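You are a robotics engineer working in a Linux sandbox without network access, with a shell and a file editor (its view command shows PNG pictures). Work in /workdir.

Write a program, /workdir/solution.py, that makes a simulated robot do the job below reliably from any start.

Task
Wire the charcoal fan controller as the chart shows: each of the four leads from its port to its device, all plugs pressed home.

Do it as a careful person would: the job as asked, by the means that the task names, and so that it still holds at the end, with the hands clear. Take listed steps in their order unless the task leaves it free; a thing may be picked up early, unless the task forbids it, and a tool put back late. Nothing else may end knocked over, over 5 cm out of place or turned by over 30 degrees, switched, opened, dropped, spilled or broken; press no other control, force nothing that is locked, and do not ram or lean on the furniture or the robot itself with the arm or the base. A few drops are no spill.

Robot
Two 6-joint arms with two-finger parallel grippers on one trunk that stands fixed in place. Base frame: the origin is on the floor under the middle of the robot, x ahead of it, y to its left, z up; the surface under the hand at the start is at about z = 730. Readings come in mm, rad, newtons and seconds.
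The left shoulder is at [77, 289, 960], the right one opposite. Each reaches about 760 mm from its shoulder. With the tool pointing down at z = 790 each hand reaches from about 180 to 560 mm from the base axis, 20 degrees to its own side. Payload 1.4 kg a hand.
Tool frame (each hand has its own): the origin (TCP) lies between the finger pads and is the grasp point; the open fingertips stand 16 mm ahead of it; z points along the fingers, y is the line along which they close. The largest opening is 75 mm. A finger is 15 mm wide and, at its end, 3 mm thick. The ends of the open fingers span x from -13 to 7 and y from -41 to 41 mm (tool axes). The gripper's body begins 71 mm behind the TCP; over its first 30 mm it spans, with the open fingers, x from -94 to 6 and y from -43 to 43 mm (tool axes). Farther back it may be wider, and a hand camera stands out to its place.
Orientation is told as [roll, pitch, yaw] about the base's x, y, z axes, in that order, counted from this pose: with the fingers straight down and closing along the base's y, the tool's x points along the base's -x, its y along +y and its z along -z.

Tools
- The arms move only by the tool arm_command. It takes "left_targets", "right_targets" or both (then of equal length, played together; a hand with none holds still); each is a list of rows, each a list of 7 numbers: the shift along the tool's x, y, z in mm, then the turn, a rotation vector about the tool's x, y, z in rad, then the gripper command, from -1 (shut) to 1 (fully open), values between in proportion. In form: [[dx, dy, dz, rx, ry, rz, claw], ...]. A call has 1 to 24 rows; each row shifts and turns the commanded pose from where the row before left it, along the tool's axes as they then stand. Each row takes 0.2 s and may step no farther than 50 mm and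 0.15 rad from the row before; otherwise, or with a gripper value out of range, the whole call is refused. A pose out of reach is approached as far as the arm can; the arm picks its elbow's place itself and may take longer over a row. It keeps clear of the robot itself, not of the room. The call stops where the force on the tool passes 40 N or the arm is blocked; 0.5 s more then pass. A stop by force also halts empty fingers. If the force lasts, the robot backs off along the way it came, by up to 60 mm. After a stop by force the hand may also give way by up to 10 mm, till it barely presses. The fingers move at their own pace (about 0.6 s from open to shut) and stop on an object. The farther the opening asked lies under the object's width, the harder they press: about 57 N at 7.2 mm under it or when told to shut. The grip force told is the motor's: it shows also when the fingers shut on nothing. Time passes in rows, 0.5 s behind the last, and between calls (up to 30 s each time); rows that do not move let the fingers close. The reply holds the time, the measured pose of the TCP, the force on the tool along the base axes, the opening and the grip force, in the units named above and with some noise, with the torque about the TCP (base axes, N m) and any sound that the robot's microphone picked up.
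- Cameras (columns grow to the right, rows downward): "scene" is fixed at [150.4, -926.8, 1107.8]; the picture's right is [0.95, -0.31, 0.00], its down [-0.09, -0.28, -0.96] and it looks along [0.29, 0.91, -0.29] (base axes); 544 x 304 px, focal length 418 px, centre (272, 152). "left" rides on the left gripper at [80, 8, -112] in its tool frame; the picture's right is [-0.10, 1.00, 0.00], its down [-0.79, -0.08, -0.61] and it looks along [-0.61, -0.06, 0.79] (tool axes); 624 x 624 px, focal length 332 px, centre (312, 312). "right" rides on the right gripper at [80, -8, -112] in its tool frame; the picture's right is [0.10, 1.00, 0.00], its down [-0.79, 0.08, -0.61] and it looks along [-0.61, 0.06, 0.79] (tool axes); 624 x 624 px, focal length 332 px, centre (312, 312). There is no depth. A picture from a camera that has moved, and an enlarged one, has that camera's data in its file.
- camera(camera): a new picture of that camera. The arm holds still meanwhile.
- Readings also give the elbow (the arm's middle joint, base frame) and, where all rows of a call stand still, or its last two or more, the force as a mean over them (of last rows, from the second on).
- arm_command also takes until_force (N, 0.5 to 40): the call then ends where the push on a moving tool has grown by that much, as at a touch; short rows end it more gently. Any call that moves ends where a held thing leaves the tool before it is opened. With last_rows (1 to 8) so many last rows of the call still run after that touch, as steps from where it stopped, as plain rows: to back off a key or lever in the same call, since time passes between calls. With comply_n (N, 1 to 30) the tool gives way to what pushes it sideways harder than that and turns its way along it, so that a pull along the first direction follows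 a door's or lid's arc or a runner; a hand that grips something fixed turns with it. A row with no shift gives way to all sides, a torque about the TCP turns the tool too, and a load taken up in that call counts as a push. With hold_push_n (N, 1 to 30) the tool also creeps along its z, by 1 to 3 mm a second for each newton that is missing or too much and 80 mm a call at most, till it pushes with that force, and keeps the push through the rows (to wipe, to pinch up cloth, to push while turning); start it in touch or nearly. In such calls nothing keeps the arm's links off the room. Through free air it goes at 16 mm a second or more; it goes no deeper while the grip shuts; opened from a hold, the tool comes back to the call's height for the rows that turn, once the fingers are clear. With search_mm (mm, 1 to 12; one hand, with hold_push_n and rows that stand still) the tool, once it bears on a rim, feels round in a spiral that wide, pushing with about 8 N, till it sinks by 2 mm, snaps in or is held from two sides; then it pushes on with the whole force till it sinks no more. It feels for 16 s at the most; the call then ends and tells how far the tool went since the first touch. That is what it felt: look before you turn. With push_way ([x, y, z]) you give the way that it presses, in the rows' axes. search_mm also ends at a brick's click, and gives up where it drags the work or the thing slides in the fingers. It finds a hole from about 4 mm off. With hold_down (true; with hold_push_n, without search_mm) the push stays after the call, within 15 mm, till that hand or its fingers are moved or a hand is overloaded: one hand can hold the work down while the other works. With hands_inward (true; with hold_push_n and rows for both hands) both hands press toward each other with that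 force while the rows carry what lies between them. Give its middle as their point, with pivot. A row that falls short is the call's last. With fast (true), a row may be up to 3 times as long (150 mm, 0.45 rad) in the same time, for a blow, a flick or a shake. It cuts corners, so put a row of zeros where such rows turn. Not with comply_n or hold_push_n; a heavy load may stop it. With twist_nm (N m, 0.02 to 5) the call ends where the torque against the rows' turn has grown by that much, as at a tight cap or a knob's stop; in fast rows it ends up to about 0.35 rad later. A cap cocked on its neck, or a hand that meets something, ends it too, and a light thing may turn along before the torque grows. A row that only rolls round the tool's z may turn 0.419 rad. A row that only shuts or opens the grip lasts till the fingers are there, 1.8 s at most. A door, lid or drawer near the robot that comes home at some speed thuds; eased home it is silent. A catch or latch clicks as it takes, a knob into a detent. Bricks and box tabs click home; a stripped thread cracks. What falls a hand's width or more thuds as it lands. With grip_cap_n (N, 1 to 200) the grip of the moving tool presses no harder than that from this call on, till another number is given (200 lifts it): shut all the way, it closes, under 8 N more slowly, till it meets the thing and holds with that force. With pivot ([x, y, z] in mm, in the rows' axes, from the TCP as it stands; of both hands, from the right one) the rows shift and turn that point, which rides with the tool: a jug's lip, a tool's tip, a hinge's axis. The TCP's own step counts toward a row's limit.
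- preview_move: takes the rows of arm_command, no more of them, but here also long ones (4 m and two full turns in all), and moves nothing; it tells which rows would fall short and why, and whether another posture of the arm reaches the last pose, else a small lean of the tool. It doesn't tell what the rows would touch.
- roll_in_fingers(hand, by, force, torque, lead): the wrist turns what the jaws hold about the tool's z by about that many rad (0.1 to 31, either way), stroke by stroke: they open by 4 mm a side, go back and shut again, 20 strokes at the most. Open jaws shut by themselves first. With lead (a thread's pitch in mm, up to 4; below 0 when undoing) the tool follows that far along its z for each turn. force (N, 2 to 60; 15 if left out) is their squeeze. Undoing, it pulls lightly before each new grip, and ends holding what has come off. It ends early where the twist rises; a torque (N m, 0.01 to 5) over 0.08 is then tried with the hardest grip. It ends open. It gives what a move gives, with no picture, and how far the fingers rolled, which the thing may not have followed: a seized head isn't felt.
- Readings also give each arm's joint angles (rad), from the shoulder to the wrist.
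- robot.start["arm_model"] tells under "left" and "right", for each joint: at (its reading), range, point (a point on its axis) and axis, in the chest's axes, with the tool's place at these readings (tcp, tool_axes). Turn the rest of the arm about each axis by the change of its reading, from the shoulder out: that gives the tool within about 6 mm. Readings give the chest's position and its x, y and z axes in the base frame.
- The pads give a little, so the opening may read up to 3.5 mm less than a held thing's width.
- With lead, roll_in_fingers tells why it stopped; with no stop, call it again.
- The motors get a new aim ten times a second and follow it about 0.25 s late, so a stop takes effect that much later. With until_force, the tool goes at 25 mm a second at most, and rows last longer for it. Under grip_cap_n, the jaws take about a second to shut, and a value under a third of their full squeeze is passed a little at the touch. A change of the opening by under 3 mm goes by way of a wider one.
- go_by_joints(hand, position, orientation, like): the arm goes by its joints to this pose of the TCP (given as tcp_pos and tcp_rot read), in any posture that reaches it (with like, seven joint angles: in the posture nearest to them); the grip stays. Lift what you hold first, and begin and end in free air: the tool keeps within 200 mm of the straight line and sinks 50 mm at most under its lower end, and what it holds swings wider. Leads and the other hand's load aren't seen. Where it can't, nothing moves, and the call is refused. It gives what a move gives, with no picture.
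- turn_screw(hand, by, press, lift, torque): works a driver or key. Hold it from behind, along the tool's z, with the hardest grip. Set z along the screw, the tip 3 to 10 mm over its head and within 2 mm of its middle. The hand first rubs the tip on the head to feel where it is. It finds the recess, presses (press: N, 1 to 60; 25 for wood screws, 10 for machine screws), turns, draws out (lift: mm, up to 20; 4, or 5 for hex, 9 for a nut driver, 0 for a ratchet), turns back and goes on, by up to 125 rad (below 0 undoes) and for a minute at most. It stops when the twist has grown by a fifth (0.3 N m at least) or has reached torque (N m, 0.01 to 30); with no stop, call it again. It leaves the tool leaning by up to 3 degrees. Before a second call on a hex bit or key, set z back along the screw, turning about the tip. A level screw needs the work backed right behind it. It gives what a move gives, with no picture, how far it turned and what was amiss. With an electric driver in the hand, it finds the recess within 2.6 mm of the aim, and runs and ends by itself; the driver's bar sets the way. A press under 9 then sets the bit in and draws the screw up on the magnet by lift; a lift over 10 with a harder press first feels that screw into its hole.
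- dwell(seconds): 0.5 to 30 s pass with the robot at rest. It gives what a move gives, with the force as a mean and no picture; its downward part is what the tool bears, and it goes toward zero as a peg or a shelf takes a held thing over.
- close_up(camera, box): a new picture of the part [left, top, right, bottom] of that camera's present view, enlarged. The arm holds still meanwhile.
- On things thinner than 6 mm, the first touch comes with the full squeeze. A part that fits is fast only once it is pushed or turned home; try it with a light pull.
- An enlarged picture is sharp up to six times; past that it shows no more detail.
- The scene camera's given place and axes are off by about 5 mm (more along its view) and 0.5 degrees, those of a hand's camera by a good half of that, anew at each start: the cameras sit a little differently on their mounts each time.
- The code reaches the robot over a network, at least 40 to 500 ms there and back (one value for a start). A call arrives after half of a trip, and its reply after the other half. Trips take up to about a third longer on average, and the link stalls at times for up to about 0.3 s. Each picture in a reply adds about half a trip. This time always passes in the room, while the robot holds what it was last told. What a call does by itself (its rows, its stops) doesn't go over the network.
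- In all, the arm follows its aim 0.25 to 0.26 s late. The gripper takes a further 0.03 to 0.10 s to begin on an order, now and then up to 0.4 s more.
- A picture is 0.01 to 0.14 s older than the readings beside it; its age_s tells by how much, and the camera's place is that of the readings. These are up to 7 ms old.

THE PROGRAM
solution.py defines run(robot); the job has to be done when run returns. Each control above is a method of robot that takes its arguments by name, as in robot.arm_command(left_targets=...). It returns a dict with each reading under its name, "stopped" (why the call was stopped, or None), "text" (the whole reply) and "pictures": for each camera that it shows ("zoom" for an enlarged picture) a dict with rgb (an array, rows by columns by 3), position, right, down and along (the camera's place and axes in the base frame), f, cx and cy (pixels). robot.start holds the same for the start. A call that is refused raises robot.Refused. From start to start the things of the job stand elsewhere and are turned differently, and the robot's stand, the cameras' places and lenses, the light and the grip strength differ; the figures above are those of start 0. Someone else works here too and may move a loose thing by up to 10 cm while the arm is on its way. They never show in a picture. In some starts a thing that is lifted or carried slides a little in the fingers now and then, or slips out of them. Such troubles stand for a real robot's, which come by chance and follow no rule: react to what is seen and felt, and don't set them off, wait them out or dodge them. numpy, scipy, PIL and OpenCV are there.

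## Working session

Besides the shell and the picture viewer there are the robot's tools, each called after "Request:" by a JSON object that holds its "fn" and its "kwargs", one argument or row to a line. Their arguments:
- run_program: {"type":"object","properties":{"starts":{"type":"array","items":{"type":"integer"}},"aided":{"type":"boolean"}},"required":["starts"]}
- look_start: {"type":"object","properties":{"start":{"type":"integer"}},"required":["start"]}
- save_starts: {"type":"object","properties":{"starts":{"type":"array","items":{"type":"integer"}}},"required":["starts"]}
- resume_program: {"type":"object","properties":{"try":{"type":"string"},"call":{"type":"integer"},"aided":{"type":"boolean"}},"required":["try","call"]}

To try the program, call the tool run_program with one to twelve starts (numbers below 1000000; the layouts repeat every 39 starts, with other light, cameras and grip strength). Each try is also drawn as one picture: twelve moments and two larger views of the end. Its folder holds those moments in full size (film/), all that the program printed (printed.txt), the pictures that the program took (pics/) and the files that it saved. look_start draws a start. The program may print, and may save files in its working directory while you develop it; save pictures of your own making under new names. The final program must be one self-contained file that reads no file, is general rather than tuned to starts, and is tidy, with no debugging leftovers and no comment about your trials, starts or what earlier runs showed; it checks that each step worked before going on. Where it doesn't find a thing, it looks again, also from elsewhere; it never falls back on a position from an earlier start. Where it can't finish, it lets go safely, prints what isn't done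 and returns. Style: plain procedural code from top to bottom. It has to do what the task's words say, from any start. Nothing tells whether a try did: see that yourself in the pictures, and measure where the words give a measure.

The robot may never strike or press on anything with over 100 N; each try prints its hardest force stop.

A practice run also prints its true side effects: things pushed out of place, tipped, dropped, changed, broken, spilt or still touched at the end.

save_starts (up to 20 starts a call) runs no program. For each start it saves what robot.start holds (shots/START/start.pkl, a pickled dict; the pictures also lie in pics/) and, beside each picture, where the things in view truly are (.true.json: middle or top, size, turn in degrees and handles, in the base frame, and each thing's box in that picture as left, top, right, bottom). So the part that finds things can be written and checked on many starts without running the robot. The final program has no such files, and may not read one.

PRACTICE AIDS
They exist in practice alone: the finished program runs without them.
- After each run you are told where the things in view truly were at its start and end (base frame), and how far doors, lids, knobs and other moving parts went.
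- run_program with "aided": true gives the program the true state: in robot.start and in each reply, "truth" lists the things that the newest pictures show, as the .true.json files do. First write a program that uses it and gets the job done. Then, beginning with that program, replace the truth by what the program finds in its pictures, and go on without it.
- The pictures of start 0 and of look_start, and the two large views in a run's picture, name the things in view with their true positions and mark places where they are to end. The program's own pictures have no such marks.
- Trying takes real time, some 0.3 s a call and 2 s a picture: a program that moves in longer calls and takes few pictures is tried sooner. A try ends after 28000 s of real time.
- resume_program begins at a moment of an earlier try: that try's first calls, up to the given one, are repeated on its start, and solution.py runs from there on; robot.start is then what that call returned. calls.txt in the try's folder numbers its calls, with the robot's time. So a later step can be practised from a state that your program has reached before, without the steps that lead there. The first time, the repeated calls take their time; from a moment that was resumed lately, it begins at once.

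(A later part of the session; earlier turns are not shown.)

```bash
cd /workdir; sed -n 420,900p solution.py
```

```text
    return "red" if red > 1.4 * green else "black"


def trace_ring(view, centre, roundness=0.0):
    """Fit a level ring to its two edges; `share` tells how much of them was found, `roundness` holds it in shape."""
    angles = np.linspace(0, 2 * np.pi, 48, endpoint=False)
    spokes = np.stack([np.cos(angles), np.sin(angles), 0 * angles], -1)
    radii, scale, each = np.arange(0, 16, 0.25), 1.0, np.arange(len(angles))
    terms = np.c_[np.tile(np.c_[spokes[:, :2], np.cos(2 * angles), np.sin(2 * angles)], (2, 1)),
                  np.repeat(np.eye(2), len(angles), 0)]
    shape = roundness * np.array([[0, 0, 1, 0, 0, 0], [0, 0, 0, 1, 0, 0], [0, 0, 0, 0, 1, -np.divide(*RING_RADII)]])
    for _ in range(3):
        polar = sample(view, view.rgb, centre + spokes[:, None] * radii[:, None] * scale)
        profile = np.median(polar, 0)
        colour, ground = profile[(radii > 7.6) & (radii < 9.4)].mean(0), profile[(radii > 12.5) & (radii < 14)].mean(0)
        slope = np.gradient(cv2.GaussianBlur(polar @ (colour - ground), (0, 0), sigmaX=2, sigmaY=0.1), axis=1)
        edges = []
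        for rise, low, high in ((slope, 4.0, 8.5), (-slope, 8.5, 13.5)):
            peak = np.where((radii > low) & (radii < high), rise, 0).argmax(1).clip(1, len(radii) - 2)
            before, at, after = rise[each, peak - 1], rise[each, peak], rise[each, peak + 1]
            edges.append(radii[peak] + 0.125 * np.clip((before - after) / (before - 2 * at + after - 1e-9), -2, 2))
        edges, weight = np.concatenate(edges) * scale, np.ones(2 * len(angles))
        for _ in range(6):
            fit = np.linalg.lstsq(np.r_[terms * weight[:, None], shape], np.r_[edges * weight, 0, 0, 0], rcond=None)[0]
            miss = edges - terms @ fit
            weight = 1 / (1 + (miss / 0.25) ** 2)
        centre = centre + [fit[0], fit[1], 0]
        scale = np.clip((fit[4] + fit[5]) / sum(RING_RADII), 0.7, 1.4)
    is_ring = abs(fit[4] / fit[5] - RING_RADII[0] / RING_RADII[1]) < 0.07
    return SimpleNamespace(centre=centre, scale=scale, colour=name_colour(colour, ground), ground=ground,
                           share=is_ring * np.mean(np.abs(miss) < 0.4))


def find_rings(view):
    """The socket rings in a picture, each as colour and pixel."""
    points = grid((150, -400), (680, 400), SOCKET_Z)
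    image = np.log(sample(view, view.rgb, points) + 12)
    score = np.zeros(points.shape[:2], np.float32)
    for scale in (0.87, 1.0, 1.15):
        inside, ring, outside = (cv2.filter2D(image, -1, band(a * scale, b * scale))
                                 for a, b in ((3.5, 5.2), (7.6, 9.8), (12.2, 13.8)))
        spread = np.maximum(cv2.filter2D(image ** 2, -1, band(7.6 * scale, 9.8 * scale)) - ring ** 2, 0).sum(-1)
        score = np.maximum(score, np.maximum(((ring - inside) * (ring - outside)).sum(-1), 0) / (spread + 0.004))
    score *= cv2.erode(sample(view, clear_of_hand(view), points), np.ones((23, 23), np.uint8))
    rings = []
    for point in points[(score > 5) & (score == cv2.dilate(score, np.ones((15, 15), np.uint8)))]:
        ring = trace_ring(view, point)
        if ring.share > 0.8:
            rings.append((ring.colour, project(view, ring.centre)))
            view.arm.whites.append(ring.ground)
    return rings


def sight_socket(view, place):
    """The socket near `place` as this close view shows it, its distance taken from the ring's size; or None."""
    eye = view.camera[:3, 3]
    way = level(bearing(place - eye))
    for steps in ((0, -3, 3), (-1.5, 1.5, -6, 6, -9, 9, -12, 12)):
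        starts = [place + way * along + np.cross(UP, way) * aside for along in steps for aside in (0, -3, 3)]
        ring = max((trace_ring(view, start, 20.0) for start in starts), key=lambda ring: ring.share)
        centre = eye + (ring.centre - eye) / ring.scale
        if ring.share > 0.55 and np.linalg.norm(centre - place) < 12:
            return centre
    return None


def group_rings(views):
    """Rough places of the sockets by (colour, end): the ports are the four in a row, the devices the others."""
    seen = [[(colour, at_height(view, pixel, SOCKET_Z)) for colour, pixel in view.rings] for view in views]
    rows = []
    for rings in seen:
        for row in itertools.product(*[[place for c, place in rings if c == colour] for colour in COLOURS]):
            spread = np.linalg.svd(row - np.mean(row, 0))[1]
            if spread[0] < 110 and spread[1] < 5:
                rows.append(row)
    if not rows:
        return {}
    sockets = {(colour, "port"): place for colour, place in zip(COLOURS, np.median(rows, 0))}
    for colour in COLOURS:
        places = np.array([place for rings in seen for c, place in rings
                           if c == colour and np.linalg.norm(place - sockets[colour, "port"]) > 75])
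        if len(places):
            near = np.linalg.norm(places[:, None] - places, axis=-1) < 45
            if near.sum(1).max() >= 3:
                sockets[colour, "device"] = np.median(places[near[near.sum(1).argmax()]], 0)
    return sockets


def adjust(arms, views, sockets, gate):
    """Fit joint offsets, camera mounts and the sockets' places to all rings seen within `gate` mm of a socket."""
    keys = list(sockets)
    ports = [k for k, key in enumerate(keys) if key[1] == "port"]
    sightings = np.array([(v, k, *(pixel - view.centre) / view.f) for v, view in enumerate(views)
                          for colour, pixel in view.rings for k, key in enumerate(keys) if key[0] == colour
                          and np.linalg.norm(at_height(view, pixel, sockets[key][2]) - sockets[key]) < gate])
    view_index, key_index = sightings[:, :2].astype(int).T
    own = [np.array([view.arm is arm for view in views]) for arm in arms]
    angles = np.array([view.q for view in views])

    def use(x):
        for arm, (offset, lens, base) in zip(arms, x[:36].reshape(2, 3, 6)):
            arm.offset = offset / 1000
            arm.mount = arm.told_mount @ frame(turn(lens[3:] / 1000), lens[:3])
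            arm.base = frame(turn(base[3:] / 1000), base[:3] + arm.point[0] - turn(base[3:] / 1000) @ arm.point[0])
        return x[36:36 + 3 * len(keys)].reshape(-1, 3), x[36 + 3 * len(keys):].reshape(-1, 6)

    def misfit(x):
        places, play = use(x)
        cameras, fingertips = np.zeros((len(views), 4, 4)), []
        for arm, mine in zip(arms, own):
            tools = calibrated(arm, angles[mine] + play[mine] / 1000)
            cameras[mine] = tools @ arm.mount
            fingertips.append((tools - forward(arm, angles[mine]))[:, :3, 3].mean(0))
        cameras = cameras[view_index]
        local = np.einsum("ni,nij->nj", places[key_index] - cameras[:, :3, 3], cameras[:, :3, :3])
        miss = (local[:, :2] / local[:, 2:] - sightings[:, 2:]).ravel() / 0.0004
        return np.r_[miss / (1 + (miss / 3) ** 2) ** 0.25, (x[:36].reshape(2, 3, 6) / MODEL_DOUBT).ravel(),
                     np.ravel(fingertips) / 5, play.ravel() / 2, np.diff(places[ports, 2]) / 0.05]

    guess = np.r_[np.zeros(36), np.ravel(list(sockets.values())), np.zeros(6 * len(views))]
    places, _ = use(least_squares(misfit, guess, max_nfev=40).x)
    for view in views:
        place_view(view)
    return dict(zip(keys, places))


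def look_for_rings(arm, pose, views):
    pose = within_reach(arm, pose)
    if pose is not None and pose[2, 3] > TABLE_Z + 110:
        move(arm, pose, pose, pose)
        views.append(shoot(arm))
        views[-1].rings = find_rings(views[-1])


def calibrate(arms):
    """Look at the sockets from many sides. Corrects the arms' models and returns the sockets' places."""
    views, sockets = [], {}
    for ahead, aside in ((400, 30), (400, -30), (470, 110), (470, -110), (330, 110), (330, -110)):
        arm = arms[aside < 0]
        look_for_rings(arm, view_pose([ahead, aside, SOCKET_Z], -arm.side * 15, 12, 0, 340), views)
        sockets = group_rings(views)
        if sockets:
            break
        park(arm)
    else:
        raise Trouble("the controller was not found")
    middle = np.mean([sockets[colour, "port"] for colour in COLOURS], 0) + [80, 0, 0]
    for extra in (0, 50):
        for arm in sorted(arms, key=lambda other: other is not views[-1].arm):
            for aside, yaw, tilt, roll, distance in ((110, 0, 5, -10, 330), (70, -10, 25, 10, 290),
                                                     (90, 40, 25, -12, 300), (10, 85, 15, 10, 280),
                                                     (60, 85, 0, -10, 320), (0, 40, 5, 12, 320), (100, 15, 15, 0, 260)):
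                look_for_rings(arm, view_pose(middle + [extra / 2, arm.side * aside, 0], -arm.side * yaw, tilt,
                                              arm.side * roll, distance + extra), views)
            park(arm)
        sockets = group_rings(views)
        if len(sockets) == 8:
            return adjust(arms, views, adjust(arms, views, sockets, 50), 4)
    raise Trouble("not all sockets were found")


# ---------------------------------------------------------------- seeing plugs and cables

def colour_map(view, colour, on_wood=True):
    """How much each pixel looks like a lead of this colour, from 0 to 1."""
    wide = view.f < 600
    rgb = (cv2.GaussianBlur(view.rgb, (0, 0), 0.6 if wide else 1.2) + 2) / np.median(view.arm.whites, 0)
    red, green, blue = np.moveaxis(rgb / rgb.sum(-1, keepdims=True), -1, 0)
    if colour == "red":
        likeness = np.minimum(0.33 - green, red - 0.40) / 0.13
    elif colour == "yellow":
        likeness = np.minimum((green - blue - 0.13) / 0.15, (green - 0.34) / 0.04)
    elif colour == "blue":
        likeness = (blue - red) / 0.25
    elif wide:      # thin black things blur into the table, so they are judged against what is round them
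        ground = cv2.medianBlur(view.rgb.astype(np.uint8), 45) / np.median(view.arm.whites, 0)
        darker = 1 - rgb / (ground + 0.02)
        likeness = np.minimum.reduce([(darker[..., 0] - 0.14) / 0.42, (darker[..., 2] + 0.04) / 0.15,
                                      (green - 0.28) / 0.03])
    else:           # what is very dark is black, whatever colour it mirrors
        likeness = np.maximum(np.minimum((0.58 - rgb[..., 0]) / 0.28, (0.15 - np.abs(red - blue)) / 0.09),
                              (0.31 - rgb.max(-1)) / 0.07)
    if colour == "black" and on_wood:       # the sheen on a black plug is grey, which wood is not
        grey = [(0.82 - rgb[..., 0]) / 0.2, (0.115 - np.abs(red - blue)) / 0.06, (green - 0.29) / 0.03]
        likeness = np.maximum(likeness, np.minimum.reduce(grey))
    return np.clip(likeness, 0, 1).astype(np.float32)


def outline(eye, rear, axis):
    """Points on the silhouettes of plugs, and the outward normals there. `rear` is the middle of the body's back."""
    rear, axis = rear[..., None, :], axis[..., None, :]
    sight = unit(rear + axis * BODY_LENGTH / 2 - eye)
    across = unit(np.cross(axis, sight))
    onward = np.cross(sight, across)
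    facing = (axis * sight).sum(-1, keepdims=True)
    rim = np.cross(across, axis) * np.sign((np.cross(across, axis) * onward).sum(-1, keepdims=True))
    points, normals = [], []
    for sign in (1, -1):
        for stations, radii in ((np.linspace(2.5, BODY_LENGTH - 1, 12), np.full(12, PLUG_RADIUS)),
                                (np.linspace(-8.5, -4.5, 4), np.linspace(2.9, 3.4, 4))):
            points.append(rear + axis * stations[:, None] + sign * across * radii[:, None])
            normals.append(sign * across + 0 * points[-1])
        for station, radius, way, angles in ((BODY_LENGTH, PLUG_RADIUS - 0.1, 1, np.radians([20, 32, 44, 55, 65, 80])),
                                             (0.0, 5.3, -1, np.radians([22, 35])),
                                             (-BOOT_LENGTH, 2.75, -1, np.radians([30, 38]))):
            cos, sin = np.cos(angles)[:, None], np.sin(angles)[:, None]
            points.append(rear + axis * station + radius * (sign * across * cos + way * rim * sin))
            normals.append(unit(sign * across * cos * np.abs(facing) + way * onward * sin))
    return np.concatenate(points, -2), np.concatenate(normals, -2)


def outline_scores(view, likeness, clear, rears, axes, reach):
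    """For each proposed plug, how well its silhouette parts the colour from the rest, up to 1."""
    scores = []
    for first in range(0, len(rears), 8000):
        points, normals = outline(view.camera[:3, 3], rears[first:first + 8000], axes[first:first + 8000])
        inner, outer = points - normals * reach, points + normals * reach
        weight = sample(view, clear, inner) * sample(view, clear, outer)
        step = sample(view, likeness, inner) - sample(view, likeness, outer)
        scores.append((step * weight).sum(1) / np.maximum(weight.sum(1), 0.7 * weight.shape[1]))
    return np.concatenate(scores)


def resting_height(pitch):
    """How high the middle of a plug's rear is when the plug rests on its nose at this pitch in radians."""
    return PLUG_RADIUS * np.cos(pitch) + BODY_LENGTH * np.maximum(np.sin(pitch), 0) + 12 * np.maximum(pitch - 0.33, 0)


def find_plugs(view, colour, table, centre, reach, pitches=(0,)):
    """Plugs of a colour that rest on the table within reach of a place, the best first."""
    likeness, clear = colour_map(view, colour), clear_of_hand(view)
    points = grid(centre[:2] - reach, centre[:2] + reach, table + PLUG_RADIUS, 1.5)
    own = cv2.morphologyEx((sample(view, likeness * clear, points) > 0.5).astype(np.uint8), cv2.MORPH_CLOSE, disc(3))
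    depth = 1.5 * cv2.distanceTransform(own, cv2.DIST_L2, 5)
    widest = cv2.dilate(depth, np.ones((5, 5), np.uint8))
    middles = points[(depth > 4.4) & (depth > widest - 1.6) & (cv2.dilate(depth, np.ones((13, 13), np.uint8)) < 13)]
    if not len(middles):
        return []
    index, heading, pitch = np.array(list(itertools.product(range(len(middles)), range(0, 360, 8), pitches))).T
    heading, pitch = np.radians(heading), np.radians(pitch)
    axes = np.c_[np.cos(heading) * np.cos(pitch), np.sin(heading) * np.cos(pitch), -np.sin(pitch)]
    heights = table + resting_height(pitch) + axes[:, 2] * BODY_LENGTH / 2
    rears = at_height(view, project(view, middles[index]), heights[:, None]) - axes * BODY_LENGTH / 2
    scores, plugs = outline_scores(view, likeness, clear, rears, axes, 1.9) - 0.05 * pitch, []
    while scores.max() > 0.35:
        best = scores.argmax()
        plugs.append(SimpleNamespace(colour=colour, score=scores[best], rear=rears[best], axis=axes[best]))
        scores[(np.linalg.norm(middles - middles[index[best]], axis=1) < 11)[index]] = 0
    return plugs


def fit_plug(view, likeness, clear, plug, doubts):
    """Fit a plug's silhouette to the edges in a close view. `doubts` maps rear and axis to weighted prior errors."""
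    eye, rear, axis = view.camera[:3, 3], plug.rear, plug.axis
    sideways = np.linalg.svd(axis[None])[2][1:]
    rgb = cv2.GaussianBlur(view.rgb, (0, 0), 1.0)

    def placed(x):
        return plug.rear + x[:3], unit(plug.axis + x[3:5] @ sideways / 20)

    x = np.zeros(6)     # shift, turn, and how much wider than it is the plug appears
    for reach in (2.2, 1.2, 0.6):
        points, normals = outline(eye, rear, axis)
        steps = np.arange(-reach - 0.5, reach + 0.5, 0.05)
        line = points[:, None] + normals[:, None] * steps[:, None]
        like = sample(view, likeness, line)
        slope = np.linalg.norm(np.gradient(cv2.blur(sample(view, rgb, line), (3, 1)), axis=1), axis=-1)[:, 10:-10]
        drop = np.clip(like[:, :-20] - like[:, 20:], 0, 1) * sample(view, clear, line)[:, 20:]
        peak, each = (slope * drop).argmax(1), np.arange(len(points))
        near = np.abs(np.arange(slope.shape[1]) - peak[:, None]) <= 4
        shift = (near * slope ** 3 * steps[10:-10]).sum(1) / ((near * slope ** 3).sum(1) + 1e-9)
        edges, found = unit(points + normals * shift[:, None] - eye), drop[each, peak] > 0.35

        def gaps(x):
            model = outline(eye, *placed(x))[0] - eye
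            return (((edges * np.linalg.norm(model, axis=1, keepdims=True) - model) * normals).sum(1) - x[5]) * found

        def misfit(x):
            miss = gaps(x) / (0.15 * reach)
            return np.r_[miss / np.sqrt(1 + (miss / 2.5) ** 2), x[5] / 0.06, doubts(*placed(x))]

        x = least_squares(misfit, x, diff_step=None, x_scale=1.0, max_nfev=30).x
        rear, axis = placed(x)
    visible = sample(view, clear, (points + normals * 0.5)[None])[0] > 0.5
    score = (found & (np.abs(gaps(x)) < 0.35)).sum() / max(visible.sum(), 0.5 * len(points))
    return SimpleNamespace(colour=plug.colour, rear=rear, axis=axis, score=score)


def sight_lying(view, plug, table):
    """The plug that rests near this one, measured in a close view, or None.
    Its cable may prop it up; `foot` is where its rear would be if it lay flat."""
    likeness, clear, found, least = colour_map(view, plug.colour), clear_of_hand(view), None, 0.55
    for pitches, play in (((0,), 0.02), ((8, 16, 26, 38), 0.3)):
        seen = [other for other in find_plugs(view, plug.colour, table, plug.rear, 45, pitches) if other.score > 0.45]
        if seen:
            best = max(seen, key=lambda other: other.score - np.linalg.norm(other.rear - plug.rear) / 80)
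            fitted = fit_plug(view, likeness, clear, best, lambda rear, axis: [
                (rear[2] - table - resting_height(-np.arcsin(axis[2]))) / 0.8, axis[2] / play])
            fitted.foot = fitted.rear - UP * any(pitches) * max(0, fitted.rear[2] - table - PLUG_RADIUS)
            if fitted.score > least:
                found, least = fitted, fitted.score + 0.08
        if least > 0.98:
            break
    return found


def other_leads(view, *colours):
    """How much each pixel looks like a lead of none of these colours."""
    return np.max([colour_map(view, other, False) for other in COLOURS if other not in colours], 0)


def sight_held(view, held, spread, slip=4.0):
    """The plug between the fingers, in the tool's frame, or None.
    It is sought within `spread` degrees of `held`, from which it may have slipped by about `slip` mm."""
    likeness = colour_map(view, held.colour, False)
    clear = clear_of_hand(view, 0.0) * cv2.erode(np.float32(other_leads(view, held.colour, "black") < 0.7), disc(9))
    tries = np.array(list(itertools.product(np.arange(-6, 6.1, 1.5), (-1, 0, 1), (-3, 0, 3),
                                            np.radians(np.arange(-spread, spread + 1, 3)))))
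    rears = apply(view.tool, held.rear + tries[:, :3])
    axes = turn(tries[:, 3:] * [0, 1, 0]) @ held.axis @ view.tool[:3, :3].T
    scores = outline_scores(view, likeness, clear, rears, axes, 1.0)
    best = (scores - 0.002 * (tries[:, :3] ** 2).sum(1)).argmax()
    to_tool = np.linalg.inv(view.tool)

    def doubts(rear, axis):
        return np.r_[(apply(to_tool, rear) - held.rear) / [slip, 0.7, slip],
                     (axis @ view.tool[:3, :3] - held.axis) / [spread / 200, 0.03, spread / 200]]

    guess = SimpleNamespace(colour=held.colour, rear=rears[best], axis=axes[best])
    plug = fit_plug(view, likeness, clear, guess, doubts)
    plug.rear, plug.axis = apply(to_tool, plug.rear), plug.axis @ view.tool[:3, :3]
    return plug if plug.score > 0.55 else None


def sight_collar(view, colour, socket):
    """The socket's middle, found by the near half of its ring while a plug may stand in it; or None."""
    own = colour_map(view, colour, False) * clear_of_hand(view)
    centres = grid(socket[:2] - 8, socket[:2] + 8, socket[2], 0.25).reshape(-1, 1, 3)
    spokes = level(bearing(view.camera[:3, 3] - socket) + np.arange(-110, 111, 10))
    scores = sum(sign * sample(view, own, centres + radius * spokes).mean(1)
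                 for sign, radii in ((1, (8.0, 9.4, 10.2)), (-1, (10.9, 11.7, 13.0))) for radius in radii) / 3
    scores -= 0.003 * ((centres[:, 0] - socket) ** 2).sum(1)
    return centres[scores.argmax(), 0] if scores.max() > 0.4 else None


def sight_gap(view, colour, socket):
    """How far a plug stands off its socket, at least and at most, judged by what shows between it and the ring."""
    centre, toward = sight_collar(view, colour, socket), view.camera[:3, 3] - socket
    slant, way = np.linalg.norm(toward[:2]) / toward[2], level(bearing(toward))
    if centre is None or slant < 0.5:
        return 0.0, np.inf
    along, aside = np.meshgrid(np.arange(-5.4, 1.5, 0.1), np.linspace(-4.8, 4.8, 9))
    along += np.sqrt(RING_RADII[0] ** 2 - aside ** 2)
    points = centre + along[..., None] * way + aside[..., None] * np.cross(UP, way)
    own, other, clear, light = (sample(view, image, points) for image in (
        colour_map(view, colour, False), other_leads(view, colour), clear_of_hand(view), view.rgb.sum(-1)))
    if colour != "black":       # the shadow in a gap takes on the ring's colour
        own *= light > 0.5 * np.median(light[:, -1])
    bare, not_plug = (own < 0.4) & (other < 0.9) & (clear > 0.5), own * clear < 0.4
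    return tuple(np.median(0.1 * shown.sum(1)) / slant for shown in (bare, not_plug))


def cable_shows(view, colour, socket):
    """Whether another lead shows on the ring of this socket."""
    ring = socket + np.multiply.outer([5, 7.5, 10], level(np.arange(0, 360, 10)))
    return (sample(view, other_leads(view, colour) * clear_of_hand(view), ring) > 0.9).mean() > 0.03


def middle_of(plug):
    return plug.rear + plug.axis * BODY_LENGTH / 2


def apart(plug, other):
    return np.linalg.norm(middle_of(plug) - middle_of(other))


def tip_of(plug):
    return plug.rear + plug.axis * (BODY_LENGTH + PIN_LENGTH[plug.colour])


def lean_of(held):
    return np.degrees(np.arctan2(held.axis[0], held.axis[2]))


def bare_table(view):
    """1 where the picture shows nothing but the table's wood."""
    rgb = (cv2.GaussianBlur(view.rgb, (0, 0), 0.7 if view.f < 600 else 1.5) + 2) / np.median(view.arm.whites, 0)
    seen = clear_of_hand(view)
    light, tint = rgb.sum(-1), rgb / rgb.sum(-1, keepdims=True)
    warm = (seen > 0) & (np.abs(tint[..., 0] - tint[..., 2] - 0.17) < 0.08)
    if not warm.any():
        return 0 * seen
    wooden = np.linalg.norm(tint - np.median(tint[warm], 0), axis=-1) < 0.06
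    return seen * wooden * (light > 0.4 * np.median(light[warm]))


def disc(diameter):
    return cv2.getStructuringElement(cv2.MORPH_ELLIPSE, (diameter, diameter))


def finger_room(view, plug):
    """How far from the plug's axis the nearest other thing lies at the place where the fingers are to close."""
    along, aside = np.meshgrid(np.arange(-8, 14, 0.75), np.arange(-60, 60, 0.75))
    way = level(bearing(plug.axis))
    points = plug.rear - 2 * UP + along[..., None] * way + aside[..., None] * np.cross(UP, way)
    taken = (sample(view, clear_of_hand(view) - bare_table(view), points) > 0.5).astype(np.uint8)
    return np.abs(aside[(cv2.morphologyEx(taken, cv2.MORPH_OPEN, disc(3)) > 0) & (np.abs(aside) > 10)]).min(initial=60)


def map_lead(view, colour, table, centre):
    """A plan of the table round `centre`: its points, the room at each, and where this colour's lead lies free."""
    def distance_from(mask):
        return 1.5 * cv2.distanceTransform(1 - cv2.morphologyEx(mask, cv2.MORPH_OPEN, np.ones((2, 2))), cv2.DIST_L2, 5)

    points = grid(centre[:2] - 330, centre[:2] + 330, table + CABLE_RADIUS, 1.5)
    own = (sample(view, colour_map(view, colour) * clear_of_hand(view), points) > 0.4).astype(np.uint8)
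    lead = own & (1 - cv2.dilate(cv2.morphologyEx(own, cv2.MORPH_OPEN, disc(15)), disc(9)))
    taken = (sample(view, bare_table(view), points) < 0.5).astype(np.uint8)
    free = distance_from(taken & (1 - cv2.dilate(lead, disc(5)))) > 10
    return SimpleNamespace(points=points, room=distance_from(taken | lead), lead=points[(lead > 0) & free])


def trace_cable(view, colour, start, heading, anchors):
    """Follow a cable from a point, through crossings and behind what hides it, but not to its seated end.
    Returns its points, 4 mm apart."""
    likeness = np.minimum(2 * colour_map(view, colour), 1) * clear_of_hand(view)
    for anchor in anchors:
        cv2.circle(likeness, project(view, anchor + UP * 40).astype(int).tolist(), 22, -1.0, -1)
    bends = np.array([-22, -13, -7, -3, 0, 3, 7, 13, 22])
    paths, headings, scores, best = start[None, None], np.array([heading]), np.zeros(1), (0, start[None])
    for weight in 0.95 ** np.arange(70):
        parents = np.repeat(np.arange(len(paths)), len(bends))
        headings = (headings[:, None] + bends).ravel()
        ends = paths[parents, -1] + 4 * level(headings)
        across = np.multiply.outer([0, 7, -7], level(headings + 90))
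        on, left, right = sample(view, likeness, ends + across, cv2.BORDER_REPLICATE)
        gains = on - 0.3 * np.minimum(left, right).clip(0) - 0.25 - np.tile(bends / 22, len(paths)) ** 2
        scores = scores[parents] + weight * gains
        order = np.argsort(-scores)
        cells = np.round(np.c_[ends[:, :2] / 2, headings / 8])[order]
        kept = order[np.sort(np.unique(cells, axis=0, return_index=True)[1])[:600]]
        paths = np.concatenate([paths[parents[kept]], ends[kept, None]], 1)
        headings, scores = headings[kept], scores[kept]
        if scores[0] > best[0]:
            best = scores[0], paths[0]
    return best[1]


def pinch_quality(view, colour, places, ways, radius):
    """For each place, how surely one strand of this colour runs along the way there with bare table on both sides.
    Up to 0.5 there is room for the fingertips alone, at 1 for open fingers."""
    def mean_over(image, offsets):
        along, aside = np.reshape(np.meshgrid(np.linspace(-8, 8, 7), np.outer([1, -1], offsets)), (2, -1, 1))
        points = places[:, None] + ways[:, None] * along + np.cross(UP, ways)[:, None] * aside
        return sample(view, image, points).mean(1)

    own, bare = colour_map(view, colour) * clear_of_hand(view), bare_table(view)
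    single = mean_over(own, [0, 0.6 * radius]) * (1 - mean_over(own, [radius + 1.8])) ** 2
    near, far = (mean_over(bare, radius + np.array(offsets)) ** 3 for offsets in ((3.5, 5, 6.5), (9, 11.5, 14)))
    return single * near * (1 + far) / 2


# ---------------------------------------------------------------- the equipment as obstacles

def make_bench(sockets):
    """The equipment's frame: its origin on the table under the row of ports, x toward the devices."""
    ports = np.array([sockets[colour, "port"] for colour in COLOURS])
    ahead = unit(np.cross(ports[0] - ports[3], UP))
    ahead *= np.sign((sockets["red", "device"] - ports[0]) @ ahead)
    pose = frame(np.array([ahead, np.cross(UP, ahead), UP]).T, ports.mean(0) - UP * CONTROLLER_HEIGHT)
    return SimpleNamespace(sockets=sockets, pose=pose, ahead=ahead, left=pose[:3, 1], table=pose[2, 3],
                           seated=set(), felt=set())


def with_seated(bench, seated):
    """The bench as it would be with just these plugs seated."""
    return SimpleNamespace(**{**vars(bench), "seated": seated})


def on_bench(bench, points):
    return apply(np.linalg.inv(bench.pose), points)
```

```bash
cd /workdir; sed -n 900,1280p solution.py
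```

```text
    return apply(np.linalg.inv(bench.pose), points)


def clearance(bench, points, controller=True, needles=True):
    """The least distance from these points to the boxes and the seated plugs."""
    solids = [(*CONTROLLER_BOX, CONTROLLER_HEIGHT)] if controller else []
    for (colour, end), socket in bench.sockets.items():
        x, y, top = on_bench(bench, socket)
        if end == "device":
            solids += [(x + near, x + far, y + right, y + left, top)
                       for near, far, right, left in DEVICE_BOXES[colour] + NEEDLE_BOXES[colour] * needles]
        if (colour, end) in bench.seated:
            solids.append((x - 7, x + 7, y - 7, y + 7, top + BODY_LENGTH + BOOT_LENGTH + 12))
    x, y, z = on_bench(bench, points).T[..., None]
    near, far, right, left, top = np.array(solids).T
    gaps = np.maximum([np.maximum(near - x, x - far), np.maximum(right - y, y - left), z - top], 0)
    return np.linalg.norm(gaps, axis=0).min()


def anchors_of(bench, colour):
    """The sockets in which this lead is seated."""
    return [bench.sockets[key] for key in bench.seated if key[0] == colour]


def open_ends(bench, colour):
    return 2 - len(anchors_of(bench, colour))


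def hand_fits(arm, bench, pose, opening, margin=5.0, controller=True):
    """Whether the arm reaches this pose with the hand clear of the equipment, and its body clear of the chart."""
    hand = hand_points(opening)
    body = on_bench(bench, apply(pose, hand[hand[:, 2] < -55]))
    return ((body[:, 0] - CHART_SLOPE * body[:, 2]).max() < CHART_FOOT
            and clearance(bench, apply(pose, hand), controller) > margin and reachable(arm, pose, 0.08))


def azimuth(arm, place):
    return bearing(place - arm.point[0])


# ---------------------------------------------------------------- taking a plug from the table

def grip_point(tilt, radius):
    """Where in the tool the axis of a lying plug or cable belongs when the fingertips touch the table."""
    x = 1.5 if radius == PLUG_RADIUS else 4.5
    return np.array([x, 0, 16 - (radius - (6.5 - x) * np.sin(np.radians(tilt))) / np.cos(np.radians(tilt))])


def grasp_pose(place, axis, tilt, radius=PLUG_RADIUS):
    return tool_pose(place, bearing(axis), tilt, point=grip_point(tilt, radius))


def grasp_tilt(arm, bench, place, axis, tilts, radius=PLUG_RADIUS):
    """The first of these tilts at which the hand can grasp a thing that lies here, or None."""
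    if abs(wrap(bearing(axis) - azimuth(arm, place))) > 110:
        return None
    for tilt in tilts:
        pose = grasp_pose(place, axis, tilt, radius)
        if hand_fits(arm, bench, pose, 22) and reachable(arm, shifted(pose, UP * 70), 0.08):
            return tilt
    return None


def touch_down(arm, pose, force):
    """Lower the fingertips on to the table at this pose and leave them resting there with this force."""
    move(arm, shifted(pose, UP * 15), step=20)
    settle(arm, shifted(pose, UP * 5), 1.5, tries=3)
    for depth in (5, 10, 15):
        step_to(arm, shifted(pose, -UP * depth), 6)
        if where(arm)[2, 3] > pose[2, 3] - depth + 3:
            break
    send(arm, [aim_for(arm, where(arm), -UP * force, FINGERTIP)])


def add_free_plugs(plugs, view, bench, colour, target):
    """Add the plugs of this colour that lie in view round the target, each confirmed in an enlarged picture."""
    guesses = [guess for guess in find_plugs(view, colour, bench.table, target, 330) if guess.score > 0.42
               and clearance(bench, np.linspace(middle_of(guess), view.camera[:3, 3], 100), needles=False) > 0]
    for guess in guesses[:4]:
        if len(plugs) < open_ends(bench, colour) and all(apart(guess, plug) > 22 for plug in plugs):
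            close = shoot_at(view.arm, guess.rear, 130)
            plug = sight_lying(close, guess, bench.table)
            if plug and all(apart(plug, other) > (10 if other.view is view else 22) for other in plugs):
                plug.room, plug.view = finger_room(close, plug), view
                plugs.append(plug)


def table_views(arm, bench):
    """Pictures of this arm's side of the table from one place after another, each with the spot that it looks at."""
    for ahead, aside, yaw in ((210, 300, 0), (330, 280, -20), (60, 280, 0),
                              (190, 110, -45), (-30, 200, -60), (150, -150, -50)):
        target = apply(bench.pose, [ahead, arm.side * aside, 0])
        if look_at(arm, target, 370, bearing(bench.ahead) + arm.side * yaw):
            yield shoot(arm), target


def survey(arm, bench, colour):
    """Look over the table for free plugs of this colour. Returns them, the handiest first, and the views taken."""
    plugs, views = [], []
    for view, target in table_views(arm, bench):
        views.append(view)
        add_free_plugs(plugs, view, bench, colour, target)
        if len(plugs) == open_ends(bench, colour) or plugs and len(views) > 1:
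            break
    return sorted(plugs, key=lambda plug: abs(on_bench(bench, plug.rear)[1]) / 100 - min(plug.room, 22)), views


def inner_first(arm, bench, colours):
    """The colours, that of the lead nearest to the equipment first, so that no lead is drawn across a loose one."""
    def distance_out(colour):
        aside = arm.side * on_bench(bench, map_lead(view, colour, bench.table, target).lead)[:, 1]
        return np.median(aside[aside > 0]) if (aside > 0).sum() > 20 else np.inf

    for view, target in table_views(arm, bench):
        return sorted(colours, key=distance_out)
    return colours


def pick(arm, bench, plug, tilts):
    """Take a lying plug by its rear end. Returns it in the tool's frame, or None if the fingers have no room."""
    tilt = grasp_tilt(arm, bench, plug.foot, plug.axis, tilts)
    if tilt is None or plug.room < 12:
        return None
    arm.claw = claw_for(30)
    travel(arm, shifted(grasp_pose(plug.foot, plug.axis, tilt), UP * 70))
    view = shoot_at(arm, plug.rear, 220)
    plug = sight_lying(view, plug, bench.table)
    if plug is None:
        return None
    room, tilt = finger_room(view, plug), grasp_tilt(arm, bench, plug.foot, plug.axis, tilts)
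    if room < 14 or tilt is None:
        return None
    opening = min(30, 2 * room - 8)
    arm.claw = claw_for(opening if hand_fits(arm, bench, grasp_pose(plug.foot, plug.axis, tilt), opening) else 22)
    for _ in range(4):
        touch_down(arm, grasp_pose(plug.foot, plug.axis, tilt), 0.5)
        view = shoot_at(arm, plug.rear, 130)
        plug = sight_lying(view, plug, apply(view.tool, FINGERTIP)[2]) or plug
        miss = apply(np.linalg.inv(view.tool), plug.foot) - grip_point(tilt, PLUG_RADIUS)
        if -1.8 < miss[0] < 2.6 and abs(miss[1]) < 3.5:
            break
    if plug.rear[2] > plug.foot[2] + 2.5:
        settle(arm, shifted(where(arm), plug.rear - plug.foot))
    to_tool = np.linalg.inv(where(arm))
    set_grip(arm, 0, 10)
    if not 10 < arm.opening < 13:
        raise Trouble("the fingers did not close on the plug")
    move(arm, shifted(where(arm), UP * 20), step=10)
    set_grip(arm, 0)
    return SimpleNamespace(colour=plug.colour, rear=apply(to_tool, plug.rear) * [1, 0, 1],
                           axis=unit(to_tool[:3, :3] @ plug.axis * [1, 0, 1]),
                           source=SimpleNamespace(colour=plug.colour, rear=plug.foot, axis=level(bearing(plug.axis))))


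def holds_behind(bench, plug):
    """Places where this plug's lead can be taken, from the body back along the cable.
    Each has the way to the plug's nose, the length of cable up to the plug, and a cost."""
    view, colour = plug.view, plug.colour
    start = at_height(view, project(view, plug.rear - plug.axis * BOOT_LENGTH), bench.table + CABLE_RADIUS)
    path = trace_cable(view, colour, start, bearing(-plug.axis), anchors_of(bench, colour))
    parts = [(PLUG_RADIUS, middle_of(plug)[None], level(bearing(plug.axis))[None], [-BODY_LENGTH / 2])]
    if len(path) > 4:
        lengths = BOOT_LENGTH + 4 * np.arange(2, len(path) - 2)
        parts.append((CABLE_RADIUS, path[2:-2], unit(path[:-4] - path[4:]), lengths))
    holds = []
    for radius, places, ways, lengths in parts:
        qualities = pinch_quality(view, colour, places, ways, radius)
        holds += [SimpleNamespace(colour=colour, radius=radius, place=place, way=way, behind=behind,
                                  cost=behind / 120 - 3 * quality)
                  for place, way, behind, quality in zip(places, ways, lengths, qualities) if quality > 0.08]
    return holds


def holds_anywhere(view, bench, colour):
    """Places where the cable of a hidden plug can be taken, the farther from its seated end the cheaper."""
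    places = map_lead(view, colour, bench.table, at_height(view, [312, 160], bench.table)).lead[::4][:2000]
    if not len(places):
        return []
    ways, holds = level(np.arange(-90, 90, 15)), []
    pairs = np.repeat(places, len(ways), 0), np.tile(ways, (len(places), 1))
    for place, quality in zip(places, pinch_quality(view, colour, *pairs, CABLE_RADIUS).reshape(len(places), -1)):
        slack = min([np.linalg.norm(place - anchor) for anchor in anchors_of(bench, colour)] + [300])
        if quality.max() > 0.3:
            holds.append(SimpleNamespace(colour=colour, radius=CABLE_RADIUS, place=place, way=ways[quality.argmax()],
                                         behind=110.0, cost=6 - slack / 100 - 3 * quality.max()))
    return holds


def free_spot(arm, bench, view, hold, behind, swing, tilts):
    """The hand's pose, and the plug's heading, that lay the plug in the roomiest place on this arm's side; or None.
    With a `swing` the plug lies on the camera's side of the fingers and can only be turned that far from the arm."""
    plan, spots = map_lead(view, hold.colour, bench.table, apply(bench.pose, [150, arm.side * 290, 0])), []
    for ahead, aside in itertools.product(range(60, 221, 40), range(170, 396, 25)):
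        spot = apply(bench.pose, [ahead, arm.side * aside, PLUG_RADIUS])
        heading = level(azimuth(arm, spot) + swing) if swing else bench.ahead
        cells = np.round(([spot + heading * step for step in range(-40, 100, 10)] - plan.points[0, 0])[:, :2] / 1.5)
        room = plan.room[tuple(np.clip(cells, 0, np.array(plan.room.shape) - 1).astype(int).T)].min()
        strain = sum(max(0, np.linalg.norm(spot - heading * behind - anchor) + hold.behind + 130 - LEAD_LENGTH)
                     for anchor in anchors_of(bench, hold.colour))
        spots.append((min(room, 45) - strain - abs(ahead - 150) / 15 - abs(aside - 290) / 15, spot, heading))
    for _, spot, heading in sorted(spots, key=lambda entry: -entry[0]):
        place = spot - heading * behind + UP * (hold.radius - 2)
        end = grasp_pose(place, -heading if swing else heading, 12, hold.radius)
        if grasp_tilt(arm, bench, spot + heading * 25, heading, tilts) is not None and hand_fits(arm, bench, end, 22):
            return end, heading
    return None


def pinch(arm, bench, hold, way, tilt):
    """Take the lead near this hold in a light grip. Returns whether it is held."""
    arm.claw = claw_for(2 * hold.radius + 17)
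    travel(arm, shifted(grasp_pose(hold.place, way, tilt, hold.radius), UP * 60))
    along, aside, angle = np.array(list(itertools.product(range(-16, 17, 4), range(-16, 17), range(-40, 41, 8)))).T
    places, ways = hold.place + np.outer(along, way) + np.outer(aside, np.cross(UP, way)), level(bearing(way) + angle)
    qualities = pinch_quality(shoot_at(arm, hold.place, 220), hold.colour, places, ways, hold.radius)
    best = (qualities * (1 - np.abs(along) / 80 - np.abs(aside) / 40 - np.abs(angle) / 300)).argmax()
    opening = 2 * hold.radius + np.interp(qualities[best], [0.55, 0.9], [7, 17])
    poses = [grasp_pose(places[best], heading, tilt, hold.radius) for heading in (ways[best], way)]
    poses = [pose for pose in poses if hand_fits(arm, bench, pose, opening, 2)]
    if qualities[best] < 0.15 or not poses:
        return False
    arm.claw = claw_for(opening)
    touch_down(arm, poses[0], 1.5)
    set_grip(arm, 2 * CABLE_RADIUS - 1.2, 200 if hold.radius == CABLE_RADIUS else 10)
    take_reply(arm, arm.robot.dwell(seconds=0.8))
    if arm.reply[arm.name + "_finger_force"] > 2.5:
        return True
    set_grip(arm, opening)
    return False


def draw_to(arm, bench, end, heading, height):
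    """Carry the pinched lead to this pose, the last stretch backward so that the plug trails, and let go."""
    lifted = within_reach(arm, shifted(where(arm), UP * height))
    starts = [shifted(end, heading * run + UP * (height - 10)) for run in (110, 80, 50, 20, 0)]
    starts = [pose for pose in starts if on_bench(bench, pose[:3, 3])[0] < 230]
    start = next((pose for pose in starts if hand_fits(arm, bench, pose, 4)), end)
    if lifted is None:
        raise Trouble("the lead cannot be lifted")
    move(arm, lifted, step=12)
    between = [shifted(lifted, (start - lifted)[:3, 3] * part) for part in np.linspace(0, 1, 8)]
    if all(hand_fits(arm, bench, pose, 4) for pose in between) and start[:3, 1] @ lifted[:3, 1] > -0.5:
        move(arm, start, step=20)
    else:
        travel(arm, start, 20)
    move(arm, shifted(end, UP * 10), end, step=15)
    let_go(arm, 30)


def fetch(arm, bench, view, holds, tilts, tried, high):
    """Take the lead at the best of these holds that is not yet tried and bring its plug to a free place within reach,
    along the table or lifted `high`. Returns whether the lead was moved."""
    misses = 0
    for hold in sorted(holds, key=lambda hold: hold.cost):
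        if any(np.linalg.norm(hold.place - place) < 14 for place in tried):
            continue
        for way in (hold.way, -hold.way):
            tilt = grasp_tilt(arm, bench, hold.place, way, (6, 14, 22, 30, 38), hold.radius)
            if tilt is not None:
                break
        else:
            continue
        tried.append(hold.place)
        swing = 78 * np.sign(wrap(bearing(hold.way) - azimuth(arm, hold.place))) * (way @ hold.way < 0)
        goal = free_spot(arm, bench, view, hold, min(hold.behind, 100 if swing else 180), swing, tilts)
        try:
            if goal and pinch(arm, bench, hold, way, tilt):
                draw_to(arm, bench, *goal, 35 + np.clip(0.7 * hold.behind, 0, 100 if high or swing else 35))
                return True
        except Trouble:     # the lead has slipped from the fingers on the way
            let_go(arm, 30)
            return True
        misses += 1
        if misses == 3:
            break
    return False


def take_plug(arm, bench, colour, tilts, shift_first):
    """Find a free plug of this colour and take it.
    Plugs that cannot be taken as they lie, now or once the other end is seated, are first drawn into the open."""
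    tried, later = [], with_seated(bench, bench.seated | {(colour, "device")})

    def fetch_one(plugs):
        holds = [hold for plug in plugs for hold in holds_behind(bench, plug)]
        return fetch(arm, bench, views[0], holds, tilts, tried, attempt > 2)

    for attempt in range(7):
        plugs, views = survey(arm, bench, colour)
        awkward = [plug for plug in plugs if grasp_tilt(arm, later, plug.foot, plug.axis, tilts) is None]
        if not views or attempt < 2 and fetch_one(plugs if shift_first and not attempt else awkward):
            continue
        for plug in plugs:
            held = pick(arm, bench, plug, tilts)
            if held:
                return held
        if not fetch_one(plugs):
            holds = [hold for view in views for hold in holds_anywhere(view, bench, colour)]
            if not fetch(arm, bench, views[0], holds, tilts, tried, True) and attempt:
                break
    raise Trouble("no plug could be taken")


def put_down(arm, held):
    """Lay a held plug back where it was taken: set its pin on the table and let it swing down in a loose grip."""
    source, length = held.source, BODY_LENGTH + PIN_LENGTH[held.colour]
    slopes = np.radians(np.linspace(np.clip(90 - 35 + lean_of(held), 0, 85), 0, 5))[:, None]
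    rears = tip_of(source) + UP * (2 + (length - 10) * np.sin(slopes)) - source.axis * length * np.cos(slopes)
    poses = [tool_pose(rear, bearing(source.axis), 35, point=held.rear) for rear in rears]
    shift = within_reach(arm, shifted(poses[0], UP * 10))
    if shift is None:
        raise Trouble("the plug cannot be laid down")
    travel(arm, shift, 25)
    set_grip(arm, 0, 3)
    move(arm, *[shifted(pose, (shift - poses[0])[:3, 3] * [1, 1, 0]) for pose in poses], step=8)


# ---------------------------------------------------------------- turning a plug upright and seating it

def leaning(colour, lean, rear=(-3, 0, 8)):
    """A plug in the tool's frame that points straight down when the tool is tilted by `lean`."""
    return SimpleNamespace(colour=colour, rear=np.array(rear, float),
                           axis=np.array([np.sin(np.radians(lean)), 0, np.cos(np.radians(lean))]))


def upright_pose(held, place, yaw):
    """The pose that has the held plug pointing straight down with its tip at `place`."""
    axes = tool_pose(place, yaw, lean_of(held))[:3, :3]
    axes = turn(np.cross(axes @ held.axis, -UP)) @ axes
    return frame(axes, place - axes @ tip_of(held))


def swivel_path(arm, bench, held, lean):
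    """A wall of the controller, the way into it, and poses that swing the held plug round its pin till it lies flat."""
    near, _, _, half = CONTROLLER_BOX
    length = BODY_LENGTH + PIN_LENGTH[held.colour]
    for ahead, aside in ((58, half), (near, 60), (-5, half)):
        wall = apply(bench.pose, [ahead, arm.side * aside, CONTROLLER_HEIGHT])
        inward = bench.ahead if ahead == near else -arm.side * bench.left
        for first in np.minimum([50, 60], lean - lean_of(held) + 10):
            poses = []
            for part in np.linspace(1, 0, 9):
                sin, cos = np.sin(np.radians(first * part)), np.cos(np.radians(first * part))
                back, up = max(2 + length * sin, PLUG_RADIUS + 22 * sin), 19 + length * (cos - 1) + 3 * part
                tilt = lean + (lean_of(held) + first - lean) * part
                poses.append(tool_pose(wall - inward * back + UP * up, bearing(inward), tilt, point=held.rear))
            checked = poses[::4] + [shifted(poses[0], UP * up - inward * 18) for up in (0, 50)]
            if all(hand_fits(arm, bench, pose, 12, controller=False) for pose in checked):
                return wall, inward, poses
    return None


def push_round(arm, bench, held, lean):
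    """Push the loosely held plug against the controller's side, so that it swings round to `lean`.
    Returns poses that lead away from there."""
    path = swivel_path(arm, bench, held, lean)
    if path is None:
        raise Trouble("no side of the controller is in reach")
    wall, inward, poses = path
    travel(arm, shifted(poses[0], UP * 8 - inward * 20), 30)
    settle(arm, shifted(poses[0], -inward * 16), 1.5, tries=2)
    set_grip(arm, 0, 3)
    step_to(arm, shifted(poses[0], inward * 4), 6)
    pushes = np.linspace(3.2, 1.7, len(poses))
    send(arm, [aim_for(arm, pose, inward * push, held.rear) for pose, push in zip(poses, pushes)], 6)
    swung = leaning(held.colour, lean - 8)
    for push in np.arange(2.3, 7, 0.6):
        gap = (wall - apply(where(arm), held.rear)) @ inward
        seen = gap < PLUG_RADIUS + 6 and sight_held(shoot_at(arm, apply(where(arm), middle_of(swung)), 140), swung, 24)
        if gap < PLUG_RADIUS - 2 or (lean_of(seen) > lean - 4 if seen and seen.score > 0.65 else gap < PLUG_RADIUS + 1):
            break
        send(arm, [aim_for(arm, poses[-1], inward * push, held.rear)], 6)
    set_grip(arm, 0)
    swing = wrap(bearing(bench.ahead) - bearing(inward))     # turning the hand takes its cable out of the camera's view
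    place = poses[-1][:3, 3]
    away = (within_reach(arm, tool_pose(place + UP * up - inward * back, bearing(inward) + swing * part, lean))
            for back, up, part in ((20, 8, 0), (50, 50, 0.4), (70, 70, 0.8), (70, 90, 1.2)))
    return [pose for pose in away if pose is not None]


def measure_held(arm, held, poses, lean):
```

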